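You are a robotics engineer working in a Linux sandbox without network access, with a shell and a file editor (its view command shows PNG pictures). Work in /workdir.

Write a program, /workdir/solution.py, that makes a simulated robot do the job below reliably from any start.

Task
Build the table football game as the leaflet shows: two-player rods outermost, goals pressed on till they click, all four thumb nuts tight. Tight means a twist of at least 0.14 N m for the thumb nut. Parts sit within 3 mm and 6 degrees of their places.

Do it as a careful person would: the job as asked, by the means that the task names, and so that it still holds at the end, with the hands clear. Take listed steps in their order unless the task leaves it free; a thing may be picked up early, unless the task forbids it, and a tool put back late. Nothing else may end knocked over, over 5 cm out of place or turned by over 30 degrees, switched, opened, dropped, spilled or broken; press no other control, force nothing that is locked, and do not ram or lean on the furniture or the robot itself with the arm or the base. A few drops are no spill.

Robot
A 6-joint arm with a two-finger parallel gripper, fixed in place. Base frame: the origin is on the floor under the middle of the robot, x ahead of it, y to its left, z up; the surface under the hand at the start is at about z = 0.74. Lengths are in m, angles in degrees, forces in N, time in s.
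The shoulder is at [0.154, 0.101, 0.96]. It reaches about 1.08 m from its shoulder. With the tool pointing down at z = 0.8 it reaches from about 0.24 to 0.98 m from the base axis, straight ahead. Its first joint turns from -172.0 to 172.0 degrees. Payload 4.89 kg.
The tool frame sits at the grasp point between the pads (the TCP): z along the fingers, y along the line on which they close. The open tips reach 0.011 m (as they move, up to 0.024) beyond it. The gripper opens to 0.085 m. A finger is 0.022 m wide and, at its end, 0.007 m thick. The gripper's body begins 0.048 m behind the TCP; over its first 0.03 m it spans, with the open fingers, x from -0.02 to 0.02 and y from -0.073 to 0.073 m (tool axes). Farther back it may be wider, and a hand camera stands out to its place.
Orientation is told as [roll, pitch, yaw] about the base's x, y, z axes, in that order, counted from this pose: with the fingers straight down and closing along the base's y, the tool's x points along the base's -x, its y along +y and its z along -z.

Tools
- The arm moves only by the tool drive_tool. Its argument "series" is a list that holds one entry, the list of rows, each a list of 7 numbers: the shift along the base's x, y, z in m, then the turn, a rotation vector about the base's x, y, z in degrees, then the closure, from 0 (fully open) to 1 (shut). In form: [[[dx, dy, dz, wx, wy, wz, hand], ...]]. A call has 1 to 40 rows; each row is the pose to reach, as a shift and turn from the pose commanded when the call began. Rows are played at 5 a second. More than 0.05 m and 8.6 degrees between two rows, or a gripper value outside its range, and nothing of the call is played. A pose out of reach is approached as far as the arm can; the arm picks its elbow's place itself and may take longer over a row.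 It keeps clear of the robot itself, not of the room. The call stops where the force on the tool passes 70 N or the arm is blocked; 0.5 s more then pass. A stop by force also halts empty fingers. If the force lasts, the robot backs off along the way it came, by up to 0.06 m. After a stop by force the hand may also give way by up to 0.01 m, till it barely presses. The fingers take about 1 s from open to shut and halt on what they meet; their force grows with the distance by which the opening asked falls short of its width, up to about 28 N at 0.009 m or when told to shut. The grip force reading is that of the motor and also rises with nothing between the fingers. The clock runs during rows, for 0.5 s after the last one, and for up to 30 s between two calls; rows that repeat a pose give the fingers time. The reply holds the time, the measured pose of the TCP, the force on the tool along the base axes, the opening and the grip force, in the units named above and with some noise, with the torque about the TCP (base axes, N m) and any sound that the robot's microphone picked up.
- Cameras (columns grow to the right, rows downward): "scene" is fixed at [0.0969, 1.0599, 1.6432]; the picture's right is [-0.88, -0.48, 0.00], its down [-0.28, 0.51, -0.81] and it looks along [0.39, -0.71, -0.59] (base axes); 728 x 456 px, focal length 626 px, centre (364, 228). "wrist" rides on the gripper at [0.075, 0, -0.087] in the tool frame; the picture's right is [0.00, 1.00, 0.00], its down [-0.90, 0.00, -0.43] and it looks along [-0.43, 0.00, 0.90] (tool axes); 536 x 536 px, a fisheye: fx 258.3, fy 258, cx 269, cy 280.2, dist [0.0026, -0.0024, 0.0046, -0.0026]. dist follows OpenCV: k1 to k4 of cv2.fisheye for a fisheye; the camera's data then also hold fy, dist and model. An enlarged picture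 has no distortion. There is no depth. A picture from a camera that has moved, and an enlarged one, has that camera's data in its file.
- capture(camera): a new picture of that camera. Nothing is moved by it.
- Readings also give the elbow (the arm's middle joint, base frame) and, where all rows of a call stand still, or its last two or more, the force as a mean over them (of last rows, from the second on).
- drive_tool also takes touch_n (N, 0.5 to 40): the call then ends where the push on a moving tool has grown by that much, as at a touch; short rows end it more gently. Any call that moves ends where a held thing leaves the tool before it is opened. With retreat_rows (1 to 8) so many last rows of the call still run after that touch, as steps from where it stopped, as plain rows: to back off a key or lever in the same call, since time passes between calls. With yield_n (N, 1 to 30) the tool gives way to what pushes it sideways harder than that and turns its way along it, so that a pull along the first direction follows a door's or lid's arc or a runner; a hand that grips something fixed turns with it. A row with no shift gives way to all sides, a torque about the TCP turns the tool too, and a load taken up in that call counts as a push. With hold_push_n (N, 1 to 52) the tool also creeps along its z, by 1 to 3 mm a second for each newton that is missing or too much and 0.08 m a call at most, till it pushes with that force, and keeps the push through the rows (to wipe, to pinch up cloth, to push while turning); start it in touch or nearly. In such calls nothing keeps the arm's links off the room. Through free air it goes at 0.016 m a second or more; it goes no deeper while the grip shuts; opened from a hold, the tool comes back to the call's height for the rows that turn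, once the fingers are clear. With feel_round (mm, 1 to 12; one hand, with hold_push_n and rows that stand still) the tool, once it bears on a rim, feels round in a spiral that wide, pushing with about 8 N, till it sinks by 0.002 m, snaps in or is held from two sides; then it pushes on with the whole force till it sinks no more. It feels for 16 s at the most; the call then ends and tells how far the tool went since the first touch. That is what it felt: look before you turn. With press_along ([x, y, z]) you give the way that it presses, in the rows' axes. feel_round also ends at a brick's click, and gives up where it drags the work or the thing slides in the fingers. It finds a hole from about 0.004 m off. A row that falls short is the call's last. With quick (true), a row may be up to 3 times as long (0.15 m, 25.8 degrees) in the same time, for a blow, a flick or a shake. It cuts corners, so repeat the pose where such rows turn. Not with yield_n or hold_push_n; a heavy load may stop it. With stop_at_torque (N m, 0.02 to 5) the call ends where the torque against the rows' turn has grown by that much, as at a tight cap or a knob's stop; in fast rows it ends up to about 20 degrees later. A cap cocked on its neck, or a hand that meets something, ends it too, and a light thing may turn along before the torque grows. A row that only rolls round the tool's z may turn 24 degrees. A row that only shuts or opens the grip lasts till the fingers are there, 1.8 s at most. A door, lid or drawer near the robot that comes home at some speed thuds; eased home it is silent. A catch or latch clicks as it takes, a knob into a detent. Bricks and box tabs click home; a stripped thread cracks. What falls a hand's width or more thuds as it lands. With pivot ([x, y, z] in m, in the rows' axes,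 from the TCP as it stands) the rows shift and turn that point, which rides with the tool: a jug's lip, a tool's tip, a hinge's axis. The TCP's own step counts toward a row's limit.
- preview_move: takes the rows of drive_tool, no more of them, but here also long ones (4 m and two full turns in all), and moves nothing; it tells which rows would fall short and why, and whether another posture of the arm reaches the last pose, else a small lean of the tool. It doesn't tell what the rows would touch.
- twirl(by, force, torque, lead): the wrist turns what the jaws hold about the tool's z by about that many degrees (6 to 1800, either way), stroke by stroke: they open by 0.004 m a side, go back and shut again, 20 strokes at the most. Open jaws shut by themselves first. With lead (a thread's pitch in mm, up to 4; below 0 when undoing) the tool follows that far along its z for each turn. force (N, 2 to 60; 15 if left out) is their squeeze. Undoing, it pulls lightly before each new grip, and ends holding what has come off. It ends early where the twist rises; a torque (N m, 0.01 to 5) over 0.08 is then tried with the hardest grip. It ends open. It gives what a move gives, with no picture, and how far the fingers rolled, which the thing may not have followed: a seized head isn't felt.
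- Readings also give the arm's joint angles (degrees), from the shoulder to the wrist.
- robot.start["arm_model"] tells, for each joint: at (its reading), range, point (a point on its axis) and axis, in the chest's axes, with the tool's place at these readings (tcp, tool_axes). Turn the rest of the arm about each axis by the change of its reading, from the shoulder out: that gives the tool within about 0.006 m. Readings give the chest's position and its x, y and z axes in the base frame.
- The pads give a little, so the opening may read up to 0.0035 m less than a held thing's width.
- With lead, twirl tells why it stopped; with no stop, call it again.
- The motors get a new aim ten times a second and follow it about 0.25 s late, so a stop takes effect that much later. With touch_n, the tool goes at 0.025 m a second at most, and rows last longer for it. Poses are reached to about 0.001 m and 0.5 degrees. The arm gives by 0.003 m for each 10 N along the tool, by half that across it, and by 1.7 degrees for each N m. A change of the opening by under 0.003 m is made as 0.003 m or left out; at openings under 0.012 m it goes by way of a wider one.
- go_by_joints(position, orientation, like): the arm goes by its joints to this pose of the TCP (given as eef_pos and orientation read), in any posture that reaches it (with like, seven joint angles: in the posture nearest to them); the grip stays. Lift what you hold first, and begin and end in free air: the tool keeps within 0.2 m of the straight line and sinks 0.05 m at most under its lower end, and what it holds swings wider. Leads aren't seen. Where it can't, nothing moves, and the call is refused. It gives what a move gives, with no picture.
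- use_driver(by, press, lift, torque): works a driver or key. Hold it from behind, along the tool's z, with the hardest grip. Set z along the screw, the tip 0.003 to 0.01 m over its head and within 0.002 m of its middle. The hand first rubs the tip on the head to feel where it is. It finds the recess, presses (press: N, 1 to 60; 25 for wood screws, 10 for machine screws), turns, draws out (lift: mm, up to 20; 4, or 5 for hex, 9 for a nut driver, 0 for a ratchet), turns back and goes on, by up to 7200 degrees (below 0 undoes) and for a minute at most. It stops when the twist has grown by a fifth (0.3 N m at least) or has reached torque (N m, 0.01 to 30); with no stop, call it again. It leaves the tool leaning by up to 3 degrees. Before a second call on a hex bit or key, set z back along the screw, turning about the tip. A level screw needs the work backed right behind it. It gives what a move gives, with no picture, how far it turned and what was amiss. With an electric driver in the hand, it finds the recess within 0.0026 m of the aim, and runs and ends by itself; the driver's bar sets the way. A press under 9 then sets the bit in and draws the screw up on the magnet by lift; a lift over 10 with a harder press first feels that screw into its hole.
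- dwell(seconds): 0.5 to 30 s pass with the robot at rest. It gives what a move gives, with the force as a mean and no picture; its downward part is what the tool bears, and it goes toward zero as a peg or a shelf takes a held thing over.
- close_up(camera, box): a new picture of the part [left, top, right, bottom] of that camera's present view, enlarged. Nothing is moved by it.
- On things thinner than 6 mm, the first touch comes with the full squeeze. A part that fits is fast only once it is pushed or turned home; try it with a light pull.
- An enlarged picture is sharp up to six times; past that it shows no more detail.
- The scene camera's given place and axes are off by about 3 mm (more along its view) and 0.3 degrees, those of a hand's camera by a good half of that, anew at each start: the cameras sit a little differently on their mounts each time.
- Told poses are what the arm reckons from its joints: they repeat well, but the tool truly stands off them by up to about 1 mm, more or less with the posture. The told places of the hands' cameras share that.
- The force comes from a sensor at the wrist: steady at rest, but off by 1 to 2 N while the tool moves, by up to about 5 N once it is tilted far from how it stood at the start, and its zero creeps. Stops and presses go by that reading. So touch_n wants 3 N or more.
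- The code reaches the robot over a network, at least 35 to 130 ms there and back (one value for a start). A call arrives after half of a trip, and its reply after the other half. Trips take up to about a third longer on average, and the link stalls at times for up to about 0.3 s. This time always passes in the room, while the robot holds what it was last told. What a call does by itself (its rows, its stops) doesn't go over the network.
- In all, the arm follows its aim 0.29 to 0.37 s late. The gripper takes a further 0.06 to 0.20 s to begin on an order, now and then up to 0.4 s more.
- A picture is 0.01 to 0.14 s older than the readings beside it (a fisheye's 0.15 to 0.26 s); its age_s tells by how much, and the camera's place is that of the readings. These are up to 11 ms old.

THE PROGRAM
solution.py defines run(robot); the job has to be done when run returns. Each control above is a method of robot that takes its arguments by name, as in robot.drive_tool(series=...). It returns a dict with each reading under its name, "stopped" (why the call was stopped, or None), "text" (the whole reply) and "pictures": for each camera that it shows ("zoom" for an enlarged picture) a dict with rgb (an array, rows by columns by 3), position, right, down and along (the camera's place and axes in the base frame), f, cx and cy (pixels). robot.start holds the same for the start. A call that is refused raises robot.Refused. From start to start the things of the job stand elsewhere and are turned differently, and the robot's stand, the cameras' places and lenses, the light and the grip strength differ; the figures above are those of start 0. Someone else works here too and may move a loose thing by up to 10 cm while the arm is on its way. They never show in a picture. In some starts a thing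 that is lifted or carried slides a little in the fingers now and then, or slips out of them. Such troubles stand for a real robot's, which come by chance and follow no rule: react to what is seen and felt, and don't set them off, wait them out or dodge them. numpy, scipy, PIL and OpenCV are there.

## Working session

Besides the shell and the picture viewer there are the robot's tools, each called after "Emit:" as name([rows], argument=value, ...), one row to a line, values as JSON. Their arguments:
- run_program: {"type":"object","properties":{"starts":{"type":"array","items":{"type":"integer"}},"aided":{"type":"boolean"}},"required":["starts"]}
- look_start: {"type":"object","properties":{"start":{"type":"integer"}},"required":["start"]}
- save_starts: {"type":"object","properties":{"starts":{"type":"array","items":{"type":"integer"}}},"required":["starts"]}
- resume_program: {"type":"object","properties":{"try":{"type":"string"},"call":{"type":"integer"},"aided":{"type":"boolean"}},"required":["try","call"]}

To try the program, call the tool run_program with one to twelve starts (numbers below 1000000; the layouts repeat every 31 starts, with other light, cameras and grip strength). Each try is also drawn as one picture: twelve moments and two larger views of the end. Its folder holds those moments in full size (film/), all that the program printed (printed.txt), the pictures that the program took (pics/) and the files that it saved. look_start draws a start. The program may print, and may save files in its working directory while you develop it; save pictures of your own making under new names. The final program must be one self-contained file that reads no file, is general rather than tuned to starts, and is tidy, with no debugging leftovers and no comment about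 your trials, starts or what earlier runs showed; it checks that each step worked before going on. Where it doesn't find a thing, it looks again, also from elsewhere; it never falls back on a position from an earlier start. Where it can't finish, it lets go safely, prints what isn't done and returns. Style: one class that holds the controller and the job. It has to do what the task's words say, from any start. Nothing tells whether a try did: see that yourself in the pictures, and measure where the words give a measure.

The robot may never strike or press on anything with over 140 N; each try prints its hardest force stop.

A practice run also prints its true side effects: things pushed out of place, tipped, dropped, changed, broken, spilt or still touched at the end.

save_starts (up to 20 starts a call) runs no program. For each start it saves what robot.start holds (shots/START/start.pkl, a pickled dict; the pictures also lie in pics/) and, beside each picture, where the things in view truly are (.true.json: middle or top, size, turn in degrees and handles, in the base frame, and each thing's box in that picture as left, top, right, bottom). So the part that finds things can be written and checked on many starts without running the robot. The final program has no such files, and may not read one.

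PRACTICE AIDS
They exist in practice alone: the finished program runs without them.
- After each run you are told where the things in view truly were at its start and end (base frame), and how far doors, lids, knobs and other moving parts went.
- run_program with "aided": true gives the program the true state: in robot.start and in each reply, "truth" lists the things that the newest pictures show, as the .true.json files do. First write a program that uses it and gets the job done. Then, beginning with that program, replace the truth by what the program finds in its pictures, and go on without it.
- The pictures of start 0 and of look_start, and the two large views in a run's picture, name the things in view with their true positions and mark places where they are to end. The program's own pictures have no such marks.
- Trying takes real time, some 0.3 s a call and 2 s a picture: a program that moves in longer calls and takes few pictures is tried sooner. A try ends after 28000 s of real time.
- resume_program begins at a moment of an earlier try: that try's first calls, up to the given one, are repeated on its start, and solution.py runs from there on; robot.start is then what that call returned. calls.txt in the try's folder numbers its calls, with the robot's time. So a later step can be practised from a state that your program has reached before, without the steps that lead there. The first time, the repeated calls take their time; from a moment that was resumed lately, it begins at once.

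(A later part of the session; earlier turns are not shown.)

```bash
cd /workdir && ls && wc -l src/*.py && cat src/e_arm.py
```

```text
dev
pics
runs
shots
solution.py
src
start0
  188 src/a_geometry.py
  216 src/b_models.py
  174 src/c_vision.py
  238 src/d_search.py
  184 src/e_arm.py
  713 src/f_control.py
 1713 total


# -------------------------------------------------------------------- arm

DOWN = turn('y', 180)                   # the tool's axes at orientation [0, 0, 0]
FULL_OPENING = 0.085
FIRST_JOINT = np.array([0.06, 0.0, 0.96])
SIDE_OFFSET, WRIST_LINK, TOOL_LENGTH, ARM_LENGTH = 0.1336, 0.0997, 0.2423, 0.805
ROLL_LIMIT = 170
GIVE = 0.3 * MM                         # how far the arm gives along the tool, for each newton


def wrist_of(place, pointing):
    """The frame from which the last joint counts, that of the fourth joint, and the arm's stretch."""
    wrist = place - TOOL_LENGTH * pointing - FIRST_JOINT
    first = np.arctan2(wrist[1], wrist[0]) - np.arcsin(min(1, SIDE_OFFSET / np.hypot(*wrist[:2])))
    ahead, side = np.array([[np.cos(first), np.sin(first), 0], [-np.sin(first), np.cos(first), 0]])
    back = unit(np.cross(side, pointing))
    joint = wrist + WRIST_LINK * back
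    last, fourth = shift(*place), shift(*FIRST_JOINT + joint)
    last[:3, :3], fourth[:3, :3] = np.array([back, np.cross(pointing, back), pointing]).T, np.array([ahead, side, Z]).T
    return Record(last=last, fourth=fourth, stretch=np.hypot(joint @ ahead, joint[2]))


def wrist_at(pose):
    return wrist_of(pose[:3, 3], pose[:3, 2])


def roll_of(pose):
    return heading(pose[:3, 0] @ wrist_at(pose).last[:3, :3])


def reachable(pose):
    return pose[2, 2] < -0.5 and 0.22 < wrist_at(pose).stretch < ARM_LENGTH and abs(roll_of(pose)) < ROLL_LIMIT


def tool_pose(place, yaw=0.0, pitch=0.0):
    return shift(*place) @ turn('yz', pitch, yaw) @ DOWN


def path(start, end, stride, swing):
    """Poses along the straight line, turning the way that the last joint allows."""
    rolls = roll_of(start), roll_of(end)
    count = max(1, int(np.linalg.norm(end[:3, 3] - start[:3, 3]) / stride + 0.999))
    while True:
        poses = [start]
        for share in np.linspace(0, 1, count + 1)[1:]:
            place, pointing = (start[:3, k] + share * (end[:3, k] - start[:3, k]) for k in (3, 2))
            roll = rolls[0] + share * (rolls[1] - rolls[0])
            poses.append(wrist_of(place, unit(pointing)).last @ turn('z', roll))
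        widest = max(apart(*pair)[1] for pair in zip(poses, poses[1:]))
        if widest <= swing:
            return poses[1:]
        count = max(count + 1, int(count * min(widest / swing, 4)))


def route(corners, stride, swing):
    """The paths from each corner to the next."""
    return [pose for start, end in zip(corners, corners[1:]) if not np.allclose(start, end)
            for pose in path(start, end, stride, swing)]


def nearest_on(line, pose):
    """The pose on the way through the line's poses that is nearest to the given one."""
    way = [start @ small_motion(share * motion_of(inverse(start) @ end))
           for start, end in zip(line, line[1:]) for share in np.linspace(0, 1, 21)]
    return min(way, key=lambda one: np.dot(apart(one, pose), (1, 0.5 * MM)))


def within_reach(pose):
    """The pose, drawn in toward the robot as far as is needed."""
    inward = shift(*unit((FIRST_JOINT - pose[:3, 3]) * [1, 1, 0]) * 0.01)
    while wrist_at(pose).stretch > ARM_LENGTH:
        pose = inward @ pose
    return pose


# ---------------------------------------------------------------- the kit

def grip(width, holds, depth, floor, turns=(0, 180), slants=(), sides=(), squares=0, stance=UPRIGHT, cost=0, fits=True):
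    """The ways to hold a part across that width when it rests in the stance; lengths are given in mm.

    The fingers close on one of the holds, the best first, with their tips that deep beyond it
    but not under the floor. The turns are the directions in which they may close, 0 being along
    y. They may lean, slant and shift to the sides; up to a certain slant they square the part
    as they shut. A grasp has a cost, the tool's pose in the part's frame, the part's pose in
    the shut hand, and tells whether it is firm enough to fit the part with.
    """
    def lacking(tool):
        return max(0, floor * MM - carry(tool, tips)[:, 2].min())

    def both_ways(values):
        return 0, *values, *(-value for value in values)

    width, depth, grasps = width * MM, depth * MM, []
    forward = shift(z=depth - tip_reach(width))
    tips = [(x, y, tip_reach(width)) for x in (-0.011, 0.011) for y in (-width / 2 - 0.007, width / 2 + 0.007)]
    for (rank, hold), yaw, lean, side, slant in itertools.product(
            enumerate(holds), turns, range(-50, 51, 10), both_ways(sides), both_ways(slants)):
        square = shift(*carry(stance, np.array(hold) * MM)) @ turn('yz', lean, yaw) @ DOWN
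        square = square @ shift(x=side * MM + 0.7 * np.sign(lean) * lacking(square @ forward))
        tool, firm = square @ turn('x', slant) @ forward, abs(slant) <= squares
        raised = inverse(stance) @ shift(z=lacking(tool))
        awkward = (rank + 1) // 2 * 1.5 + abs(lean) / 10 + abs(side) / 3 + abs(slant) / 3 + 3 * (not firm)
        if lacking(tool) < 0.6 * depth + 3 * MM:
            grasps.append(Record(cost=cost + awkward, tool=raised @ tool, fits=fits and firm, width=width,
                                 widest=width + 3.3 * MM + 0.4 * MM * abs(slant),
                                 held=inverse(raised @ (square @ forward if firm else tool))))
    return grasps


def grips_fallen(stances, *arguments, **options):
    """Grasps for a part that has fallen over; it is stood up, and taken anew, before it is fitted."""
    return [grasp for stance in stances for grasp in grip(*arguments, stance=stance, cost=5, fits=False, **options)]


def kind(shape, grasps, entry, bears=3, stand_off=0):
    """How a part is handled; lengths are given in mm.

    It comes down the stand-off behind its seat, meets its guides at the entry height over
    the seat, and is as far in as it goes by itself once it bears.
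    """
    return Record(shape=shape, grasps=sorted(grasps, key=lambda grasp: grasp.cost), entry=entry * MM,
                  bears=bears * MM, stand_off=stand_off * MM)


def kit():
    """The kinds of parts, in the order in which they are looked for."""
    kinds, across, any_way, slants = {}, (90, 270), range(0, 360, 15), (8, 16, 24, 32)
    for colour in ('red', 'blue'):
        shape = goal_model(colour)
        grasps = grip(66, [(0, 0, 23)], 11, 7, slants=(8, 16))
        grasps += grip(32, [(0, -20, 23), (0, 20, 23)], 11, 7, across, slants, cost=4, fits=False)
        grasps += grips_fallen(shape.fallen, 66, [(0, 0, 22)], 7, 2)
        grasps += grips_fallen(shape.fallen[2:], 66, [(-15, 0, 25), (15, 0, 25)], 2, 2)
        grasps += grips_fallen(shape.fallen[:2], 34, [(0, -25, 17), (0, 25, 17)], -2, 2, across, slants)
        kinds[f'{colour} goal'] = kind(shape, grasps, PIN_TOP, 3.2, stand_off=3)
        for name, players, holds in (('three', (-50, 0, 50), (-25, 25, -90)), ('two', (-38, 38), (-15, 0, 15, -90))):
            grasps = [grasp for roll in (8, 16, 24, 36, 48, 60, 75, 90, 0) for way in {roll, -roll}
                      for grasp in grip(6, [(0, y, 0) for y in holds], 9 if roll < 70 else 6, -20, across,
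                                        stance=turn('y', way), cost=roll / 4)]
            kinds[f'{colour} {name}-player rod'] = kind(rod_model(colour, players), grasps, NOTCH_DEPTH, 5)
        shape = score_bar_model(colour)
        grasps = grip(16, [(0, y, 5) for y in (0, -15, 15, -28, 28)], 4, 1, across, (8, 16))
        grasps += grips_fallen(shape.fallen, 25, [(0, y, 12.5) for y in (20, 10, 30)], 5, 1, across)
        grasps += [grasp for stance in shape.fallen
                   for grasp in grips_fallen([stance], 3.5, [(3.5 * stance[2, 0], -40.2, 22.5)], 1.5, 1.5)]
        kinds[f'{colour} score bar'] = kind(shape, grasps, 6, 2.5)
    shape = end_wall_model()
    grasps = grip(22, [(0, 0, 41), (0, -45, 38), (0, 45, 38)], 14, 15, across, (8, 24, 32), squares=8)
    grasps += [grasp for stance in shape.fallen for y in (-66, 66)
               for grasp in grips_fallen([stance], 72, [(8.5 * stance[2, 0], y, 11.5), (0, y, 14)], 3, 2)]
    grasps += grips_fallen(shape.fallen, 18, [(0, 0, 41)], 6, 2, across)
    kinds['end wall'] = kind(shape, grasps, STUD_TOP)
    shape = side_wall_model()
    grasps = grip(8, [(x, 0, 36) for x in (0, -30, 30)], 14, 18, slants=(8, 16, 24), squares=24)
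    grasps += grip(8, [(x, 0, 43) for x in (0, -60, 60, -120, 120)], 7, 18, slants=(35, 42), squares=42, cost=3)
    grasps += grips_fallen(shape.fallen[1:], 50, [(x, 0, 25) for x in (0, -64, 64)], 3, 1)
    kinds['side wall'] = kind(shape, grasps, WALL)
    grasps = grip(22, [(x, 0, 5) for x in (0, -30, 30, -60, 60)], 5, 0.5, slants=(8, 16))
    kinds['top rail'] = kind(rail_model(), grasps, STUD_TOP - WALL)
    kinds['ball'] = kind(ball_model(), grip(20, [(0, 0, 10)], 6, 3, any_way, sides=[4]), 2, 3.5)
    shape = nut_model()
    grasps = grip(20, [(0, 0, 7)], 4, 2.5, any_way, sides=[4])
    grasps += grips_fallen(shape.fallen, 20, [(0, 0, 6)], 5, 2, across, sides=[4])
    kinds['thumb nut'] = kind(shape, grasps, STUD_TOP - WALL - RAIL, 7.2)
    return kinds


def leaflet_steps():
    """Each part's seat on the board, in the leaflet's order."""
    steps = [('end wall', -STUD_X, 0, 0, 0), ('end wall', STUD_X, 0, 0, 180),
             ('side wall', 0, STUD_Y, 0, 0), ('side wall', 0, -STUD_Y, 0, 0),
             ('red goal', -PIN_X, 0, 0, 0), ('blue goal', PIN_X, 0, 0, 180),
             ('red three-player rod', NOTCHES[2], 0, ROD_HEIGHT, 0),
             ('red two-player rod', NOTCHES[0], 0, ROD_HEIGHT, 0),
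             ('blue three-player rod', NOTCHES[1], 0, ROD_HEIGHT, 180),
             ('blue two-player rod', NOTCHES[3], 0, ROD_HEIGHT, 180),
             *[('top rail', 0, STUD_Y * s, WALL, 0) for s in (1, -1)],
             *[('thumb nut', STUD_X * s, STUD_Y * t, WALL + RAIL, 0) for s, t in ((1, 1), (-1, -1), (-1, 1), (1, -1))],
             ('red score bar', -STUD_X, 0, WALL, 180), ('blue score bar', STUD_X, 0, WALL, 180),
             *[('ball', 0, STUD_Y * s, WALL + RAIL - 2, 0) for s in (1, -1)]]
    return [Record(name=name, seat=shift(x * MM, y * MM, z * MM) @ turn('z', yaw), part=None, tries=0)
            for name, x, y, z, yaw in steps]
```

```bash
cd /workdir && cat dev/band.py && cat dev/build.sh dev/py.sh dev/ed.py dev/t1.py && cat dev/mock.py
```

```text
from rv import *
g=game(sys.argv[1]); side=int(sys.argv[2]); sh=g.kinds['thumb nut'].shape
others=[(t.shape,t.pose) for t in g.things if t.name!='thumb nut' or t.seat is not None]
A=range(0,360,15)
def mk(offs,**k):
    out=[]
    for x in grip(20,[(0,0,7)],4,2.5,A,**k):
        for o in offs:
            t=x.tool@shift(y=o*MM); w=0.028+2*abs(o)*MM
            low=carry(t,g.hand(w).corners)[:,2].min(); t=shift(z=max(0,0.0008-low))@t
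            if max(0,0.0008-low)<0.004: out.append((x.cost+abs(o)/3,t,w))
    return sorted(out,key=lambda x:x[0])
sets=[('.',mk([0],sides=[4])),('8',mk([0],sides=[8])),('o',mk([7,-7,14,-14],sides=[8])),('O',mk([21,-21,28,-28],sides=[8])),('s',mk([0],sides=[8],slants=(12,24))),('b',mk([10,-10,20,-20],sides=[8],slants=(12,)))]
print([len(s[1]) for s in sets])
def ok(tool,w,near,room=1.5*MM):
    if tool[2,2]>-0.55 or not reachable(tool): return False
    hand=g.hand(w,False)
    if any(gap(hand,tool,*o,room)<room for o in near[:5]): return False
    return reachable(tool@shift(z=-0.085)) and all(g.has_room(tool@shift(z=-b),w,near,room) for b in (0,.02,.045,.085))
for y in (113,125,140):
    row=''
    for x in range(-144,145,16):
        pose=shift(*carry(g.pitch.pose,[x*MM,side*y*MM,0])[:2],TABLE)
        near=sorted([o for o in others if gap(sh,pose,*o,0.15)<0.15],key=lambda o:gap(sh,shift(z=.06)@pose,*o,0.15))
        row+=next((c for c,s in sets if any(ok(pose@t,w,near) for _,t,w in s)),'#')
    print(side*y,row,flush=True)
#!/bin/bash
# build.sh [tail file] : concatenates the sources (and an optional test tail) into solution.py
cd /workdir; cat src/*.py $1 > solution.py
#!/bin/bash
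# py.sh file args: python with dev/ on the path
cd /workdir/dev; PYTHONPATH=/workdir/dev:$PYTHONPATH python3 "$@"
def sub(f,a,b):
    s=open(f).read(); assert s.count(a)==1,(f,a,s.count(a)); open(f,'w').write(s.replace(a,b))
def between(f,a,b,new):
    s=open(f).read(); assert s.count(a)==1,(a,s.count(a)); i=s.index(a); j=s.index(b,i+1) if b else len(s); open(f,'w').write(s[:i]+new+s[j:])
A,B,C,D,E,F=['/workdir/src/'+n for n in ('a_geometry.py','b_models.py','c_vision.py','d_search.py','e_arm.py','f_control.py')]
H='/workdir/dev/hook.py'


def run(robot):
    import sys; sys.path.insert(0,'/workdir/dev'); import hook
    hook.install(globals())
    g=TableFootball(hook.Spy(robot))
    if robot.start['time']>1:
        hook.restore(globals(),g,open('/workdir/dev/resume.txt').read().strip())
        g.survey=lambda:None; step=g.do_step; g.do_step=lambda s:s.part or step(s)
    g.build()
"""Control flow and planning against a kinematic stand-in, from a saved survey."""
from lib import *
import hook
class Mock:
    class Refused(Exception): pass
    def __init__(s,aim):
        s.pose=aim; s.w=0.085; s.n=0; s.g=None; s.F=0; s.start=s.rep(); s.seat=None; s.rows=0; s.tw=0
    def rep(s,**k):
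        o=Rotation.from_matrix((s.pose@inverse(DOWN))[:3,:3]).as_euler('xyz',degrees=True)
        return dict({'eef_pos':list(s.pose[:3,3]),'orientation':list(o),'force':[0,0,s.F],'ft_torque':[0,0,0],'width':s.w,'stopped':None,'text':'heard: snap','time':0},**k)
    def drive_tool(s,series,quick=False,**k):
        rows=np.array(series[0]); assert 1<=len(rows)<=40; s.rows+=len(rows); s.n+=1
        prev=s.pose; base=s.pose
        for r in rows:
            p=small_motion(np.r_[0,0,0,np.radians(r[3:6])])@base; p[:3,3]=base[:3,3]+r[:3]
            d,a=apart(prev,p); assert d<=0.05*(3 if quick else 1) and a<=8.6*(3 if quick else 1),(d,a); prev=p
            if wrist_at(p).stretch>ARM_LENGTH+0.004 or abs(roll_of(p))>175: print('   unreachable row',show(p),roll_of(p))
            if quick and not s.g.has_room(p,max(s.w,0.085*(1-r[6])),s.g.known(s.g.load),-0.003,s.g.load): print('   collides',show(p))
        s.pose=p; w=0.085*(1-rows[-1,6])
        s.w=s.g.grasp.width if w==0 else w
        s.F=5 if s.seat is not None and s.g.load and (inverse(s.g.pitch.pose)@s.pose@s.g.held)[2,3]<s.seat[2,3]+0.0005 else 0
        if k.get('touch_n')==4: s.pose=shift(z=0.02)@p; return s.rep(stopped='touch')
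        return s.rep()
    def twirl(s,by,**k): s.w=0.03; return s.rep(**{'fingers rolled':by,'stopped':'twist' if by>200 else None})
def go(f,verbose=False):
    st=pickle.load(open(f,'rb')); m=Mock(st['aim']); g=TableFootball(m); m.g=g
    hook.restore(globals(),g,f); g.survey=lambda:None
    g.look=lambda:None; g.measure_load=lambda v:None; g.measure_board=lambda v:None
    def loc(p,v): return True
    g.locate=loc; g.start_thread=lambda:None; g.is_tight=lambda:True; g.is_fast=lambda:True
    globals()['fit_resting']=None
    import lib; lib.fit_resting=lambda v,s,p,*a:(p,1,0); lib.right_way_round=lambda v,s,p,*a:p
    def sits(p,seat,v): p.pose=g.pitch.pose@seat; return True
    g.sits=sits
    low=g.lower
    def lower(seat,*a): m.seat=seat; low(seat,*a); m.seat=None
    g.lower=lower
    notes=[]
    pick=g.pick
    def mypick(part,goal):
        pick(part,goal); t=np.degrees(np.arccos(-g.aim[2,2])); c=np.linalg.norm(carry(g.held,part.shape.heart)[:2])
        if t>3: notes.append('%s lean %.0f'%(part.name,t))
    g.pick=mypick
    sa=g.set_aside
    def mysa(*a): p=g.load; sa(*a); notes.append('aside %.2f,%.2f'%tuple(p.pose[:2,3]))
    g.set_aside=mysa
    step=g.do_step; g.do_step=lambda s:s.part or step(s)
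    t0=time.time(); g.build(); print(f,'%.0fs'%(time.time()-t0),m.n,'calls',*notes,sep=' | ')
if __name__=='__main__':
    for f in sys.argv[1:]: go(f)
```

```bash
cd /workdir && sed -n 1,370p src/f_control.py
```

```text
class Trouble(Exception):
    """An attempt went wrong; the step can be tried again."""


class Failure(Exception):
    """The job can not be finished."""


class TableFootball:
    """The controller and the job."""

    HOVER = 0.085                       # how far the tool stands back to look at a part
    DETOUR = 10                         # the cost of having to take a part a second time
    NUT_TORQUE = 0.25                   # N m
    STATIONS = (0.55, 0.22, -0.10, -0.40, -0.68)

    def __init__(self, robot):
        self.robot = robot
        self.reading = robot.start
        self.aim = self.tool()          # the commanded pose
        self.opening = FULL_OPENING
        self.zero = self.wrench()
        self.correction = np.eye(4)
        self.kinds = kit()
        self.steps = leaflet_steps()
        self.things = []
        self.pitch = self.table = self.bare = None
        self.headroom = 0.018           # the room kept on the way from place to place
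        self.back = 1.012               # the room's wall is beyond this x
        self.load = self.held = None    # the part in the hand and its pose in the tool's frame
        self.grasp = None               # the way in which it was taken
        self.misses = []                # the tool's poses at grasps that failed

    # ------------------------------------------------------------- moving

    def tool(self):
        return shift(*self.reading['eef_pos']) @ turn('xyz', *self.reading['orientation']) @ DOWN

    def wrench(self):
        return np.r_[self.reading.get('mean force', self.reading['force']), self.reading['ft_torque']]

    def holding(self):
        return self.reading['width'] > max(self.grasp.width - 4.7 * MM, 0.5 * MM)

    def order(self, control, **arguments):
        try:
            self.reading = control(**arguments)
        except self.robot.Refused as refusal:
            raise Trouble(f'a move was refused: {refusal}')

    def drive(self, poses, **options):
        """Plays the poses as rows. Returns whether the last of them was reached."""
        closure = float(np.clip(1 - self.opening / FULL_OPENING, 0, 1))
        while poses:
            rows = []
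            for pose in poses[:40]:
                swing = np.degrees(motion_of(pose @ inverse(self.aim))[3:])
                if np.linalg.norm(swing) > 170:
                    break
                rows.append([*map(float, np.r_[pose[:3, 3] - self.aim[:3, 3], swing]), closure])
            self.order(self.robot.drive_tool, series=[rows], **options)
            line, poses = [self.aim] + poses[:len(rows)], poses[len(rows):]
            distance, angle = apart(line[-1], self.tool())
            reached = not self.reading['stopped'] and distance < 0.02 and angle < 4
            self.aim = line[-1] if reached else nearest_on(line, self.tool())
            if self.load and not self.holding():
                raise Trouble('it has left the fingers')
            if not reached:
                return False
        return True

    def move(self, pose, stride=0.03, swing=8.0, rest=0, **options):
        return self.drive(path(self.aim, pose, stride, swing) + [pose] * rest, **options)

    def set_fingers(self, opening):
        self.opening = opening
        self.drive([self.aim] * 2)

    def known(self, *without):
        return [(thing.shape, thing.pose) for thing in self.things
                if not any(thing is other for other in without)]

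    @staticmethod
    def hand(opening, whole=True):
        return hand_model(round(np.clip(opening, 0.004, FULL_OPENING) / 0.002) * 0.002, whole)

    def has_room(self, tool, opening, known, room, load=None):
        """Whether the hand, with its load, keeps that much room from the known things."""
        bodies = [(self.hand(opening), tool), (wrist_model(), wrist_at(tool).fourth)]
        bodies += [(load.shape, tool @ self.held)] if load else []
        corners = np.vstack([carry(pose, shape.corners) for shape, pose in bodies])
        return (corners[:, 0].max() < self.back and corners[:, 2].min() > TABLE
                and all(gap(*body, *other, room) >= room for body in bodies for other in known))

    def travel(self, target):
        """Goes up, across and down to the pose, high enough to clear everything."""
        start, known = self.aim, self.known(self.load)
        opening = max(self.opening, self.reading['width'])
        lowest = max(start[2, 3], target[2, 3])
        for height, inset in itertools.product(np.arange(lowest, max(lowest, 1.1) + MM, 0.015), (2.0, 0.85)):
            first, last = (within_reach(shift(z=height - pose[2, 3]) @ pose) for pose in (start, target))
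            way = [first, *(shift(x=min(0, inset - pose[0, 3])) @ pose for pose in (first, last)), last]
            if all(self.has_room(pose, opening, known, self.headroom, self.load)
                   for pose in [first] + route(way, 0.025, 8)):
                break
        lifted = shift(z=min(0.04, height - start[2, 3]) if self.load else 0) @ start
        poses = route([start, lifted], 0.015, 8) + route([lifted, first], 0.04, 12) + [first]
        poses += route(way, 0.06, 15) + [last] * 2 + route([last, target], 0.03, 12) + [target] * 2
        if not self.drive(poses, quick=True):
            self.headroom = min(self.headroom + 0.02, 0.06)
            raise Trouble(f"the way was cut short: {self.reading['stopped']}")
        off, play = motion_of(inverse(self.aim) @ self.tool()), np.repeat([MM, 0.008], 3)
        self.aim = self.aim @ small_motion(off - off.clip(-play, play) / 2)

    # ------------------------------------------------------------ looking

    def look(self):
        view = view_of(self.robot.capture(camera='wrist')['pictures']['wrist'], self.correction)
        view.hiders = [(self.hand(self.reading['width'], False), self.tool())]
        return view

    def look_at(self, place, height, yaw, side=0):
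        """A view of the place, leaning outward if it is far; the yaw counts from the arm's direction."""
        self.opening = self.opening if self.load else FULL_OPENING
        spot = shift(*place[:2], TABLE) @ turn('z', heading(place - FIRST_JOINT))
        for rise, lean in sorted(itertools.product(range(10), range(5)), key=sum):
            pose = spot @ turn('xy', side, -10 * lean) @ tool_pose([0, 0, height + 0.02 * rise], yaw - 12) @ shift(x=-0.04)
            if reachable(pose) and self.has_room(pose, self.opening, self.known(self.load), 0.02, self.load):
                self.travel(pose)
                break
        return self.look()

    def views_round(self, place):
        """More and more views: of the place, if one is given, and then of the whole table."""
        for height, yaw in ((0.22, 0), (0.3, 100), (0.3, -100)) if place is not None else ():
            yield self.look_at(place, height, yaw)
        for x, yaw, order in ((0.72, 100, 1), (0.45, 0, -1), (0.9, -100, 1)):
            for y in self.STATIONS[::order]:
                yield self.look_at(np.array([x, y, TABLE]), 0.27, yaw)

    def on_table(self, place, reach=0.85):
        near = self.pitch is None or np.linalg.norm(place - self.pitch.pose[:3, 3]) < reach
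        return near and cv2.pointPolygonTest(self.table, (min(place[0], 0.88), place[1]), True) > 0.005

    def place(self, thing, pose):
        """Notes where the thing is, with its y upward if its looks allow it; the room's wall is beyond it."""
        shape, axis = thing.shape, pose[:3, 2] * np.sign(pose[2, 2] + 0.3)
        if not shape.period:
            tilt = 0 if thing.name == 'ball' or axis[2] > 0.97 else np.degrees(np.arccos(axis[2]))
            pose = shift(*carry(pose, shape.middle)) @ turn('xz', tilt, tilt and heading(axis) + 90) @ shift(*-shape.middle)
        elif shape.period == 180 and pose[2, 1] < -0.5:
            pose = pose @ turn('z', 180)
        thing.pose = pose
        self.back = max(self.back, carry(pose, shape.corners)[:, 0].max() + 0.012)

    def add_thing(self, name, shape, pose):
        if pose is not None:
            self.things.append(Record(name=name, shape=shape, pose=None, seat=None))
            self.place(self.things[-1], pose)
            return self.things[-1]

    def spot(self, name, shape, views, reach=0.85):
        pose = find(views, shape, shape.rests, self.known(), lambda place: self.on_table(place, reach))
        return self.add_thing(name, shape, pose)

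    def search_for(self, name, shape, place=None):
        """Looks for a thing from one place after another, and measures what looks like it from three sides."""
        mistaken = []
        for view in self.views_round(place):
            for match, pose in search(view, shape, shape.rests + shape.fallen, self.known())[:6]:
                near = carry(pose, shape.middle)
                tried = sum(np.linalg.norm(near - other) < 0.04 for other in mistaken)
                if match > 0.2 + 0.2 * tried and self.on_table(near) and len(mistaken) < 15:
                    views = [self.look_at(near, 0.14 + shape.radius / 2, 60 * tried, side) for side in (0, 25, -25)]
                    if thing := self.add_thing(name, shape, find_fallen(views, shape, self.known(), near)):
                        return thing
                    mistaken.append(near)
        raise (Failure if place is None else Trouble)(f'the {name} is not to be seen')

    def find_again(self, part):
        self.forget(part)
        return self.search_for(part.name, part.shape, carry(part.pose, part.shape.middle))

    def forget(self, thing):
        self.things = [other for other in self.things if other is not thing]

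    def survey(self):
        """Looks over the table, measures the camera's mount and finds everything."""
        views = []
        for y in self.STATIONS[::1 if self.aim[1, 3] > -0.1 else -1]:
            self.travel(within_reach(tool_pose([0.63, y, 1.04], -90, 8)))
            views.append(self.look())
        self.table = table_outline(views)
        self.bare = np.any([evidence(view, 'table', []) > 0 for view in views], axis=0)
        self.pitch = self.spot('board', pitch_model(), views) or self.search_for('board', pitch_model())
        self.calibrate()
        for view in views:
            view.pose, view.maps = view.told @ self.correction, {}
        for name, shape in (('leaflet', leaflet_model()), ('rod rack', rod_rack_model()),
                            ('wall rack', wall_rack_model()), ('tray', tray_model())):
            self.spot(name, shape, views)
        self.spot('peg board', peg_board_model(), views, reach=1.1)
        for name, one in self.kinds.items():
            for step in self.steps:
                if step.name == name:
                    self.spot(name, one.shape, views)

    def calibrate(self):
        """Finds how the camera sits on the hand from views of the board from all round."""
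        sights = []
        for yaw in (-135, -45, 45, 135):
            place = self.pitch.pose[:3, 3] + [-0.04, 0, 0.19]
            self.travel(tool_pose(place, yaw + heading(place - FIRST_JOINT) - 12))
            view = self.look()
            pose, share, _ = fit([view], self.pitch.shape, self.pitch.pose, (5, 5, 5, 1, 1, 1), 6 * MM)
            if share > 0.5:
                sights.append((view.told, inverse(view.pose) @ pose))
        level = levelled(self.pitch.pose, TABLE + BOARD * MM)

        def misfit(guess):
            camera, board = small_motion(guess[:6]), level @ small_motion(guess[6:])
            scatter = [motion_of(inverse(board) @ told @ camera @ seen) / np.repeat([0.3 * MM, 0.002], 3)
                       for told, seen in sights]
            return np.concatenate([*scatter, guess / [*[2 * MM] * 3, *[0.004] * 3, 1, 1, 0.5 * MM, 0.001, 0.001, 1]])

        best = least_squares(misfit, np.zeros(12), x_scale=MM, loss='soft_l1').x
        self.correction, self.pitch.pose = small_motion(best[:6]), level @ small_motion(best[6:])

    def measure_board(self, view):
        """Measures the board anew, and moves the parts that sit on it along."""
        seated = [thing for thing in self.things if thing.seat is not None]
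        shape, start = self.pitch.shape, levelled(self.pitch.pose, TABLE + BOARD * MM)
        pose, share, count = fit([view], shape, start, (1.5, 1.5, 0.7, 0.1, 0.1, 0.4), 3 * MM, self.known(self.pitch))
        if share < 0.6 and count > 40:
            pose, share, count = fit([view], shape, start, (6, 6, 0.7, 0.1, 0.1, 2), 10 * MM, self.known(self.pitch))
        moved = share < 0.6 and count > 40
        if moved:
            views = (self.look_at(start[:3, 3], 0.3, yaw) for yaw in (0, 90, -90))
            poses = (find([other], shape, shape.rests, self.known(self.pitch, *seated), self.on_table)
                     for other in views)
            pose = next((pose for pose in poses if pose is not None), start)
        self.pitch.pose = pose
        for thing in seated:
            thing.pose = pose @ thing.seat
        if moved:
            raise Trouble('the board is not where it was')

    def locate(self, part, view):
        """Measures a loose part, near where it was. Returns whether the view shows it."""
        rests = part.shape.rests if part.pose[2, 2] > 0.9 else []
        pose = find([view], part.shape, rests, self.known(part), self.on_table, part.pose)
        if pose is not None:
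            self.place(part, pose)
        return pose is not None

    def measure_load(self, view):
        """Measures how the part lies between the fingers; it may have slid down or tilted there."""
        part, tool = self.load, self.tool()
        shape, expected, ball = part.shape, tool @ self.held, part.name == 'ball'
        roll = 10 if shape.slack else 0.3
        freedom = (2, 0.8, 1.5, roll, 1.5, 0.3) if shape.period else (2, 0.8, 0.3, 0.2, 0.2, 0.2)
        pose, share, _ = fit([view], shape, expected, freedom, 2 * MM, axes=tool)
        support = edge_support(view, shape, pose)
        support += 0.05 * abs(support) + (5 if ball else 20)
        slips = ([shift(x=by * MM) for by in (-3, 3)] if ball else
                 [shift(z=drop * MM) @ turn('y', tilt) for drop in (0, 6) for tilt in (0, -5, 5, -12, 12)])
        for start in [slid_to_match(view, shape, pose, tool[:3, 0], 0.02), *(tool @ slip @ self.held for slip in slips)]:
            other, other_share, _ = fit([view], shape, start, freedom if ball else (4, 0.8, 4, roll, 4, 0.3),
                                        (2 if ball else 4) * MM, axes=tool)
            other_support = edge_support(view, shape, other)
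            risen = (carry(other, shape.middle) - carry(expected, shape.middle))[2] > 3 * MM
            if other_support > support and not risen:
                pose, share, support = other, other_share, other_support
        if share < (0.3 if ball else 0.45):
            raise Trouble('it is not seen in the hand')
        turned = inverse(pose) @ right_way_round([view], shape, pose, [], 0.02)
        if turned[0, 0] < 0:
            self.held = self.held @ turned
            raise Trouble('it is the other way round')
        distance, angle = apart(expected, pose)
        part.pose, self.held = pose, inverse(tool) @ pose
        if distance > 4 * MM or angle > (12 if shape.slack else 3):
            raise Trouble('it has slid in the fingers')

    def sits(self, part, seat, view):
        """Whether the view shows the part in the seat."""
        goal = self.pitch.pose @ seat
        freedom = (1.5, 1.5, 1.5, 1, 3 if part.shape.slack else 1, 1) if part.shape.period else (1.5, 1.5, 0.7, *[0.3] * 3)
        pose, share, _ = fit([view], part.shape, goal, freedom, 4 * MM, self.known(part))
        if share > 0.45:
            part.pose = pose = right_way_round([view], part.shape, pose, self.known(part), 0.02)
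        distance, angle = apart(goal, pose)
        return share > 0.45 and distance < 2.7 * MM and angle < 5

    # ----------------------------------------------------------- grasping

    def plan(self, part, goal=None, more=()):
        """The best way to take the part; it has a cost of infinity if there is none.

        Best is a grasp that can fit it at the goal; else one that can stand it up elsewhere.
        """
        best, others = Record(cost=np.inf), self.known(part) + list(more)
        for grasp in self.kinds[part.name].grasps:
            if grasp.cost + self.DETOUR * (goal is None) > best.cost:
                break
            tool = part.pose @ grasp.tool
            lacking = TABLE + MM - carry(tool, self.hand(grasp.width).corners)[:, 2].min()
            tool = shift(z=np.clip(lacking, 0, 4 * MM)) @ tool
            hover = tool @ shift(z=-self.HOVER)
            if tool[2, 2] > -0.55 or not all(map(reachable, (tool, shift(z=0.04) @ tool, hover))):
                continue
            cost = grasp.cost + 6 * (1 + tool[2, 2]) + abs(roll_of(tool) - roll_of(self.aim)) / 400
            cost += 4 * sum(np.dot(apart(tool, miss), (1, MM)) < 0.02 for miss in self.misses)
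            if cost > best.cost or not self.has_room(tool, grasp.width + 8 * MM, others, 1.5 * MM):
                continue
            left = self.setting(part, goal, grasp, grasp.held, others)
            cost += self.DETOUR * (left is None or left[2, 2] < 0.99)
            left = self.stance_for(part, grasp, grasp.held) if left is None else left
            cost += 20 * (2 if left is None else 1 - left[2, 2])
            for spare, room, extra in ((9 * MM, 5 * MM, 0), (9 * MM, 2.5 * MM, 1.5), (4 * MM, 1.5 * MM, 4)):
                opening = min(grasp.width + 2 * spare, FULL_OPENING)
                if (cost + extra < best.cost and self.has_room(tool, opening, [(part.shape, part.pose)], MM)
                        and all(self.has_room(tool @ shift(z=-back), opening, others, room)
                                for back in (0, 0.02, 0.045, self.HOVER))):
                    best = Record(cost=cost + extra, tool=tool, hover=hover, opening=opening, grasp=grasp)
        return best

    def can_set(self, tool, grasp, known):
        return (all(map(reachable, (tool, shift(z=0.08) @ tool, tool @ shift(z=-0.07))))
                and self.has_room(tool, grasp.width + 0.01, known, 1.5 * MM))

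    def setting(self, part, goal, grasp, held, known):
        """The goal, turned as far as the part allows it, such that the hand can fit the part there; or None."""
        screws = part.name == 'thumb nut'
        crooked = np.linalg.norm(carry(held, part.shape.middle)[:2]) > 2.5 * MM or held[2, 2] > -0.998
        if goal is None or not grasp.fits or screws and crooked:
            return None
        goals = sorted((goal @ turn('z', yaw) for yaw in range(0, 360, part.shape.period or 45)),
                       key=lambda one: (float if screws else abs)(roll_of(one @ inverse(held))))
        goals += [goal @ turn('y', roll) for roll in (20, -20, 40, -40, 55, -55) if part.shape.slack]
        for one in goals:
            tool = one @ inverse(held)
            if abs(tool[2, 1]) < 0.62 and self.can_set(tool, grasp, known):
                return one

    def stance_for(self, part, grasp, held):
        """The most upright pose, over z = 0, in which the hand can let the part go; or None."""
        stances = [stance @ turn('z', yaw) for stance in part.shape.stances for yaw in range(0, 360, part.shape.period or 360)]
        for stance in sorted(stances, key=lambda stance: -stance[2, 2]):
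            tool = stance @ inverse(held)
            lacking = 2 * MM - carry(tool, self.hand(grasp.width + 0.01).corners)[:, 2].min()
            if tool[2, 2] < -0.55 and lacking < 0.01:
                return shift(z=max(lacking, 0)) @ stance

    def approach(self, part, goal):
        """Brings the open hand over the part. Returns the part, the plan, and the views that showed it there."""
        views = []
        for _ in range(7):
            plan = self.plan(part, goal)
            if plan.cost == np.inf and views:
                self.find_again(part)
                raise Trouble('there is no way to hold it')
            if plan.cost == np.inf:
                view = self.look_at(part.pose[:3, 3], 0.16, 0)
            else:
                distance, angle = apart(self.aim, plan.hover)
                self.opening = plan.opening
                if views and distance < 0.02 and angle < 12:
```

```bash
cd /workdir && sed -n 370,720p src/f_control.py
```

```text
                if views and distance < 0.02 and angle < 12:
                    return part, plan, views
                self.travel(plan.hover)
                view = self.look()
            before = carry(part.pose, part.shape.middle)
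            if self.locate(part, view):
                views = [view] + (views if np.linalg.norm(carry(part.pose, part.shape.middle) - before) < 4 * MM else [])
                part.pose = right_way_round(views, part.shape, part.pose, self.known(part))
            else:
                part, views = self.find_again(part), []
        raise Trouble('it is not seen clearly')

    def pick(self, part, goal):
        """Takes the part, if it can be done in a way that suits the goal."""
        part, plan, views = self.approach(part, goal)
        above, self.grasp = plan.tool @ shift(z=-0.06), plan.grasp
        self.drive(path(self.aim, above, 0.01, 3) + path(above, plan.tool, 0.005, 3), touch_n=7)
        try:
            if apart(self.tool(), plan.tool)[0] > 3 * MM:
                raise Trouble('the fingers met something')
            view = self.look()
            pose, share, count = fit_resting(view, part.shape, part.pose, self.known(part), 3 * MM)
            if count > 25 and (share < 0.45 or np.linalg.norm((pose - part.pose)[:2, 3]) > 4 * MM):
                raise Trouble('it is no longer between the fingers')
            self.set_fingers(0)
            if not self.holding() or self.reading['width'] > self.grasp.widest:
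                self.set_fingers(plan.opening)
                raise Trouble('the fingers did not get it')
        except Trouble:
            self.misses.append(plan.tool)
            self.move(plan.hover)
            self.find_again(part)
            raise
        x, _, z = (inverse(self.tool()) @ part.pose - self.grasp.held)[:3, 3]
        turned = inverse(part.pose) @ right_way_round([view, *views], part.shape, part.pose, self.known(part))
        self.load, self.held = part, shift(x, 0, z) @ self.grasp.held @ turned

    def let_go(self):
        part, self.load = self.load, None
        part.pose = self.tool() @ self.held
        self.set_fingers(min(max(self.grasp.width, self.reading['width']) + 0.01, FULL_OPENING))
        self.move(self.aim @ shift(z=-0.07), 0.012)

    def ledges(self, part, stance):
        """Poses of a side wall that lies flat, with room for a finger under its edge."""
        bases = [self.pitch.pose @ shift(x, y) @ turn('z', 90) for x in (0, -0.06, 0.06) for y in (-0.06, 0.06)]
        bases += [rack.pose @ shift(y=y, z=rack.shape.high[2])
                  for rack in self.loose('wall rack') for y in np.arange(-0.08, 0.09, 0.02)]
        for base, yaw in itertools.product(bases, (0, 180)):
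            spot = base @ turn('z', yaw) @ shift(*-carry(stance, part.shape.middle)[:2]) @ stance
            if all(gap(part.shape, shift(z=5 * MM) @ spot, *other, 4 * MM) >= 4 * MM for other in self.known(part)):
                yield spot

    def free_spots(self, part, stance):
        """Poses of the part in that stance on the bare table, the nearest first."""
        others = self.known(part)
        room = cv2.distanceTransform(np.uint8(self.bare), cv2.DIST_L2, 3) * CELL
        places = sorted(itertools.product(np.arange(0.36, 0.88, 0.03), np.arange(-0.6, 0.61, 0.03)),
                        key=lambda place: np.linalg.norm(place - part.pose[:2, 3]))
        places = [place for place in places if 0.38 < np.linalg.norm(place - FIRST_JOINT[:2]) < 0.82]
        for place, yaw in itertools.product(places, range(0, 360, 45)):
            spot = shift(*place, TABLE) @ turn('z', yaw) @ stance
            cells = ((carry(spot, part.shape.skin)[:, :2] - PLAN_CORNER) / CELL).astype(int)
            near_game = (np.abs(carry(inverse(self.pitch.pose) @ spot, part.shape.skin)[:, :2]) < 0.21).all(1)
            if (room[cells[:, 1], cells[:, 0]].min() > 0.02 and not near_game.any()
                    and all(gap(part.shape, spot, *other, 0.035) >= 0.035 for other in others)):
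                yield spot

    def spot_for_load(self, goal):
        """Where to set the load down such that it is best taken up again."""
        part, known = self.load, self.known(self.load)
        stance = self.stance_for(part, self.grasp, self.held)
        if stance is None:
            stance = shift(z=0.01 - carry(self.tool() @ self.held, part.shape.corners)[:, 2].min()) @ self.tool() @ self.held
            stance[:2, 3] = 0
        spots = self.free_spots(part, stance)
        if part.name == 'side wall' and stance[2, 2] < 0.5:
            spots = itertools.chain(self.ledges(part, stance), spots)
        best, found, before = np.inf, None, part.pose
        for spot in itertools.islice((spot for spot in spots if self.can_set(spot @ inverse(self.held), self.grasp, known)), 24):
            self.place(part, spot)
            cost = self.plan(part, goal).cost - self.DETOUR * (goal is None)
            if found is None or cost < best - 0.5:
                best, found = cost, spot
            if best < 2:
                break
        part.pose = before
        if found is None:
            raise Trouble('there is no room to set it down')
        return found

    def set_aside(self, goal=None):
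        """Stands the load on the table, where it can be taken anew."""
        spot = self.spot_for_load(goal)
        self.travel(shift(z=0.015) @ spot @ inverse(self.held))
        if self.move(shift(z=-0.035) @ self.aim, 1.5 * MM, touch_n=4):
            raise Trouble('it did not meet the table')
        part = self.load
        self.let_go()
        self.place(part, spot)

    # ------------------------------------------------------------ fitting

    def over(self, seat, height):
        """The tool's pose that holds the load so high over the seat."""
        return self.pitch.pose @ shift(z=height) @ seat @ inverse(self.held)

    def height_over(self, seat):
        return (inverse(self.pitch.pose) @ self.tool() @ self.held)[2, 3] - seat[2, 3]

    def borne(self):
        """Whether something holds the load up, at its middle or at an end."""
        felt = self.wrench() - self.zero
        return felt[2] > 2 or np.linalg.norm(felt[3:5]) > 0.2

    def eased(self):
        """The commanded pose, having given way sideways to the guides that the load runs in."""
        felt = self.wrench() - self.zero
        if np.linalg.norm(felt[:2]) < 1.5 and abs(felt[5]) < 0.12:
            return self.aim
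        return shift(*felt[:2] * 0.15 * MM) @ about(self.aim[:3, 3], felt[5] * 1.7) @ self.aim

    def wiggle(self, size):
        """Rubs the load round on what it bears on, so that it finds its way in."""
        middle, poses = (self.aim @ self.held)[:3, 3], []
        for k in range(1, 17):
            angle, reach = k * np.pi / 4, size * min(k / 6, 1, (16 - k) / 5)
            twist = np.degrees(0.7 * reach / max(self.load.shape.radius, 0.05)) * np.sin(1.5 * angle)
            poses.append(shift(reach * np.cos(angle), reach * np.sin(angle)) @ about(middle, twist) @ self.aim)
        self.drive(poses + poses[-1:] * 2)

    def lower(self, seat, entry, floor):
        """Feels the load down its guides till it bears, no higher than the floor over its seat."""
        snags = []
        for _ in range(70):
            height = self.height_over(seat)
            if height < -8 * MM:
                raise Trouble('it met nothing at its seat')
            if not self.borne():
                stride = 4 * MM if entry - 0.012 > height > 6 * MM else 2.2 * MM
                self.move(shift(z=-stride) @ self.eased(), stride / 2, rest=2)
            elif height < floor * (1 + 0.2 * len(snags)):
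                return
            else:
                snags = [earlier for earlier in snags if earlier < height + 4 * MM] + [height]
                if len(snags) > 5:
                    break
                self.wiggle((1 + 0.5 * len(snags)) * MM)
        raise Trouble('it does not go in')

    def line_up(self, seat):
        """Measures the load and the board, and brings the load just over its guides."""
        kind = self.kinds[self.load.name]
        self.travel(self.over(seat, max(kind.entry + 0.012, 0.075 - seat[2, 3] - kind.shape.low[2])))
        self.zero = self.wrench()
        view = self.look()
        self.measure_load(view)
        self.measure_board(view)
        aside = seat @ shift(x=-kind.stand_off)
        way = [self.aim, self.over(aside, self.height_over(seat) - 4 * MM), self.over(aside, kind.entry + 3 * MM)]
        poses = route(way, 4 * MM, 3) + route([way[-1], self.over(seat, kind.entry + 1.5 * MM)], 2 * MM, 3)
        if not self.drive(poses + poses[-1:] * 2, touch_n=7) and self.height_over(seat) > kind.entry + 6 * MM:
            raise Trouble('something is in its way')

    def is_fast(self):
        """Tries the load with a light pull."""
        start = self.tool()[2, 3]
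        for _ in range(30):
            self.move(shift(z=0.7 * MM) @ self.eased(), rest=2)
            pull = self.zero[2] - self.wrench()[2]
            if pull > 2.2:
                self.move(shift(z=-pull * GIVE) @ self.aim)
                return True
            if self.tool()[2, 3] > start + 2.5 * MM:
                break
        return False

    def press_home(self, seat):
        """Presses the goal on its pins till it clicks."""
        clicked, push = False, 0
        while not clicked and push < 32 and self.height_over(seat) > -4 * MM:
            self.move(shift(z=-1.5 * MM) @ self.eased(), rest=4)
            clicked = re.search('heard.*(snap|click)', self.reading['text'])
            push = self.wrench()[2] - self.zero[2]
        self.move(shift(z=push * GIVE) @ self.aim, rest=2)
        if not clicked and not self.is_fast():
            raise Trouble('it does not click')

    def start_thread(self):
        """Turns the nut on to its thread without letting go."""
        stud = carry(self.tool() @ self.held, self.load.shape.middle)
        poses = [shift(z=-angle / 360 * MM) @ about(stud, -angle) @ self.aim
                 for angle in np.linspace(0, ROLL_LIMIT - 5 - roll_of(self.aim), 24)]
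        self.drive(poses + poses[-1:] * 2, quick=True)
        if not self.is_fast():
            raise Trouble('it has not caught its thread')

    def is_tight(self):
        """Grips the nut, and measures the twist that it bears."""
        start, zero, twist = self.aim, self.wrench()[5], 0
        self.set_fingers(0)
        while twist < 0.75 * self.NUT_TORQUE and apart(start, self.aim)[1] < 8:
            self.move(self.aim @ turn('z', 1), rest=2)
            twist = self.wrench()[5] - zero
        self.set_fingers(0.03)
        self.move(start)
        return twist >= 0.75 * self.NUT_TORQUE

    def tighten(self, seat):
        """Runs the nut down its stud till it is tight."""
        nut, self.load = self.load, None
        stud = carry(self.tool() @ self.held, nut.shape.middle)
        on_rail = (self.pitch.pose @ seat)[2, 3] + tip_reach(self.grasp.width)
        self.set_fingers(0.03)
        for _ in range(8):
            height = np.clip(self.aim[2, 3], on_rail + 4 * MM, on_rail + 7 * MM)
            self.move(tool_pose([*stud[:2], height], heading(-self.aim[:, 0])))
            self.order(self.robot.twirl, by=1800, force=15, torque=self.NUT_TORQUE, lead=1.0)
            self.aim = self.tool()
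            if self.reading['width'] < self.grasp.width / 2:
                self.forget(nut)
                raise Trouble('it has left its stud')
            if self.reading['stopped'] and self.is_tight():
                return self.move(shift(z=0.05) @ self.aim, 0.012)
        raise Failure('a thumb nut does not get tight')

    def fit_in(self, seat):
        """Sets the load into its seat and makes sure that it sits."""
        part, kind = self.load, self.kinds[self.load.name]
        self.line_up(seat)
        self.lower(seat, kind.entry, kind.bears)
        if 'nut' in part.name:
            self.start_thread()
            self.tighten(seat)
        elif 'goal' in part.name:
            self.press_home(seat)
            self.let_go()
        else:
            self.let_go()
            view, seat = self.look(), levelled(seat, seat[2, 3])
            self.measure_board(view)
            views = itertools.chain([view], (self.look_at(part.pose[:3, 3], 0.2, yaw) for yaw in (90, -90)))
            if not any(self.sits(part, seat, view) for view in views):
                raise Trouble('it does not sit in its place')
        part.pose, part.seat = self.pitch.pose @ seat, seat

    # ------------------------------------------------------------ the job

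    def loose(self, name):
        return [thing for thing in self.things if thing.name == name and thing.seat is None]

    def on_board(self, thing):
        place = carry(inverse(self.pitch.pose) @ thing.pose, thing.shape.middle)
        return (np.abs(place[:2]) < self.pitch.shape.high[:2]).all()

    def recover(self):
        """Brings the hand into free air after a mishap, and finds a part that it has lost."""
        lost = self.load if self.load and not self.holding() else None
        if lost:
            self.load, lost.pose = None, self.tool() @ self.held
            self.forget(lost)
        start = self.aim
        self.move(within_reach(shift(z=0.03) @ start), 0.005, rest=2)
        if self.load and self.zero[2] - self.wrench()[2] > 7:
            self.move(start, 0.005)
            self.let_go()
        if lost:
            self.find_again(lost)

    def persist(self, attempt, subject):
        """Repeats the attempt until it succeeds, recovering from each mishap."""
        mishap = False
        for _ in range(16):
            try:
                if mishap:
                    mishap = False
                    self.recover()
                if attempt(subject):
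                    return
            except Trouble as trouble:
                print(f'{subject.name}: {trouble}')
                mishap = True
        raise Failure(f'{subject.name}: giving up')

    def do_step(self, step):
        """Fetches a part and fits it, or stands it aside for a better hold. Returns whether it sits."""
        goal = self.pitch.pose @ step.seat
        if self.load is None:
            parts = self.loose(step.name) or [self.search_for(step.name, self.kinds[step.name].shape)]
            parts = [part for part in parts if self.on_board(part)] or parts
            self.pick(min(parts, key=lambda part: self.plan(part, goal).cost), goal)
            step.tries = 0
        part, step.tries = self.load, step.tries + 1
        setting = self.setting(part, goal, self.grasp, self.held, self.known(part))
        if setting is None or step.tries > 3:
            self.set_aside(goal)
        else:
            self.fit_in(inverse(self.pitch.pose) @ setting)
            step.part = part
        return step.part is not None

    def make_room(self, step):
        """Moves a part of this later step away if the game would grow over it. Returns whether none is left."""
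        game = [(self.kinds[one.name].shape, self.pitch.pose @ one.seat) for one in self.steps if one.part is None]
        for part in self.loose(step.name) if self.load is None else ():
            if any(gap(part.shape, part.pose, *other, 0.08) < 0.08 for other in game):
                now, later = (self.plan(part, more=more).cost for more in ((), game))
                if later > now + 0.9:
                    self.pick(part, None)
                    break
        if self.load is None:
            return True
        self.set_aside()
        return False

    def retire(self):
        """Sets down what is still in the hand, and takes the hand clear."""
        for _ in range(3):
            try:
                if self.load and self.holding():
                    self.set_aside()
                self.load = None
                self.move(within_reach(shift(z=0.1) @ self.aim))
                return
            except Trouble as trouble:
                print(trouble)

    def build(self):
        try:
            self.survey()
            for step in self.steps[:2]:
                self.persist(self.do_step, step)
            for step in self.steps[12:]:
                self.persist(self.make_room, step)
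            for step in self.steps[2:]:
                self.persist(self.do_step, step)
        except (Trouble, Failure) as failure:
            print(failure)
        self.retire()
        print('Not done:', [step.name for step in self.steps if step.part is None])


def run(robot):
    TableFootball(robot).build()
```

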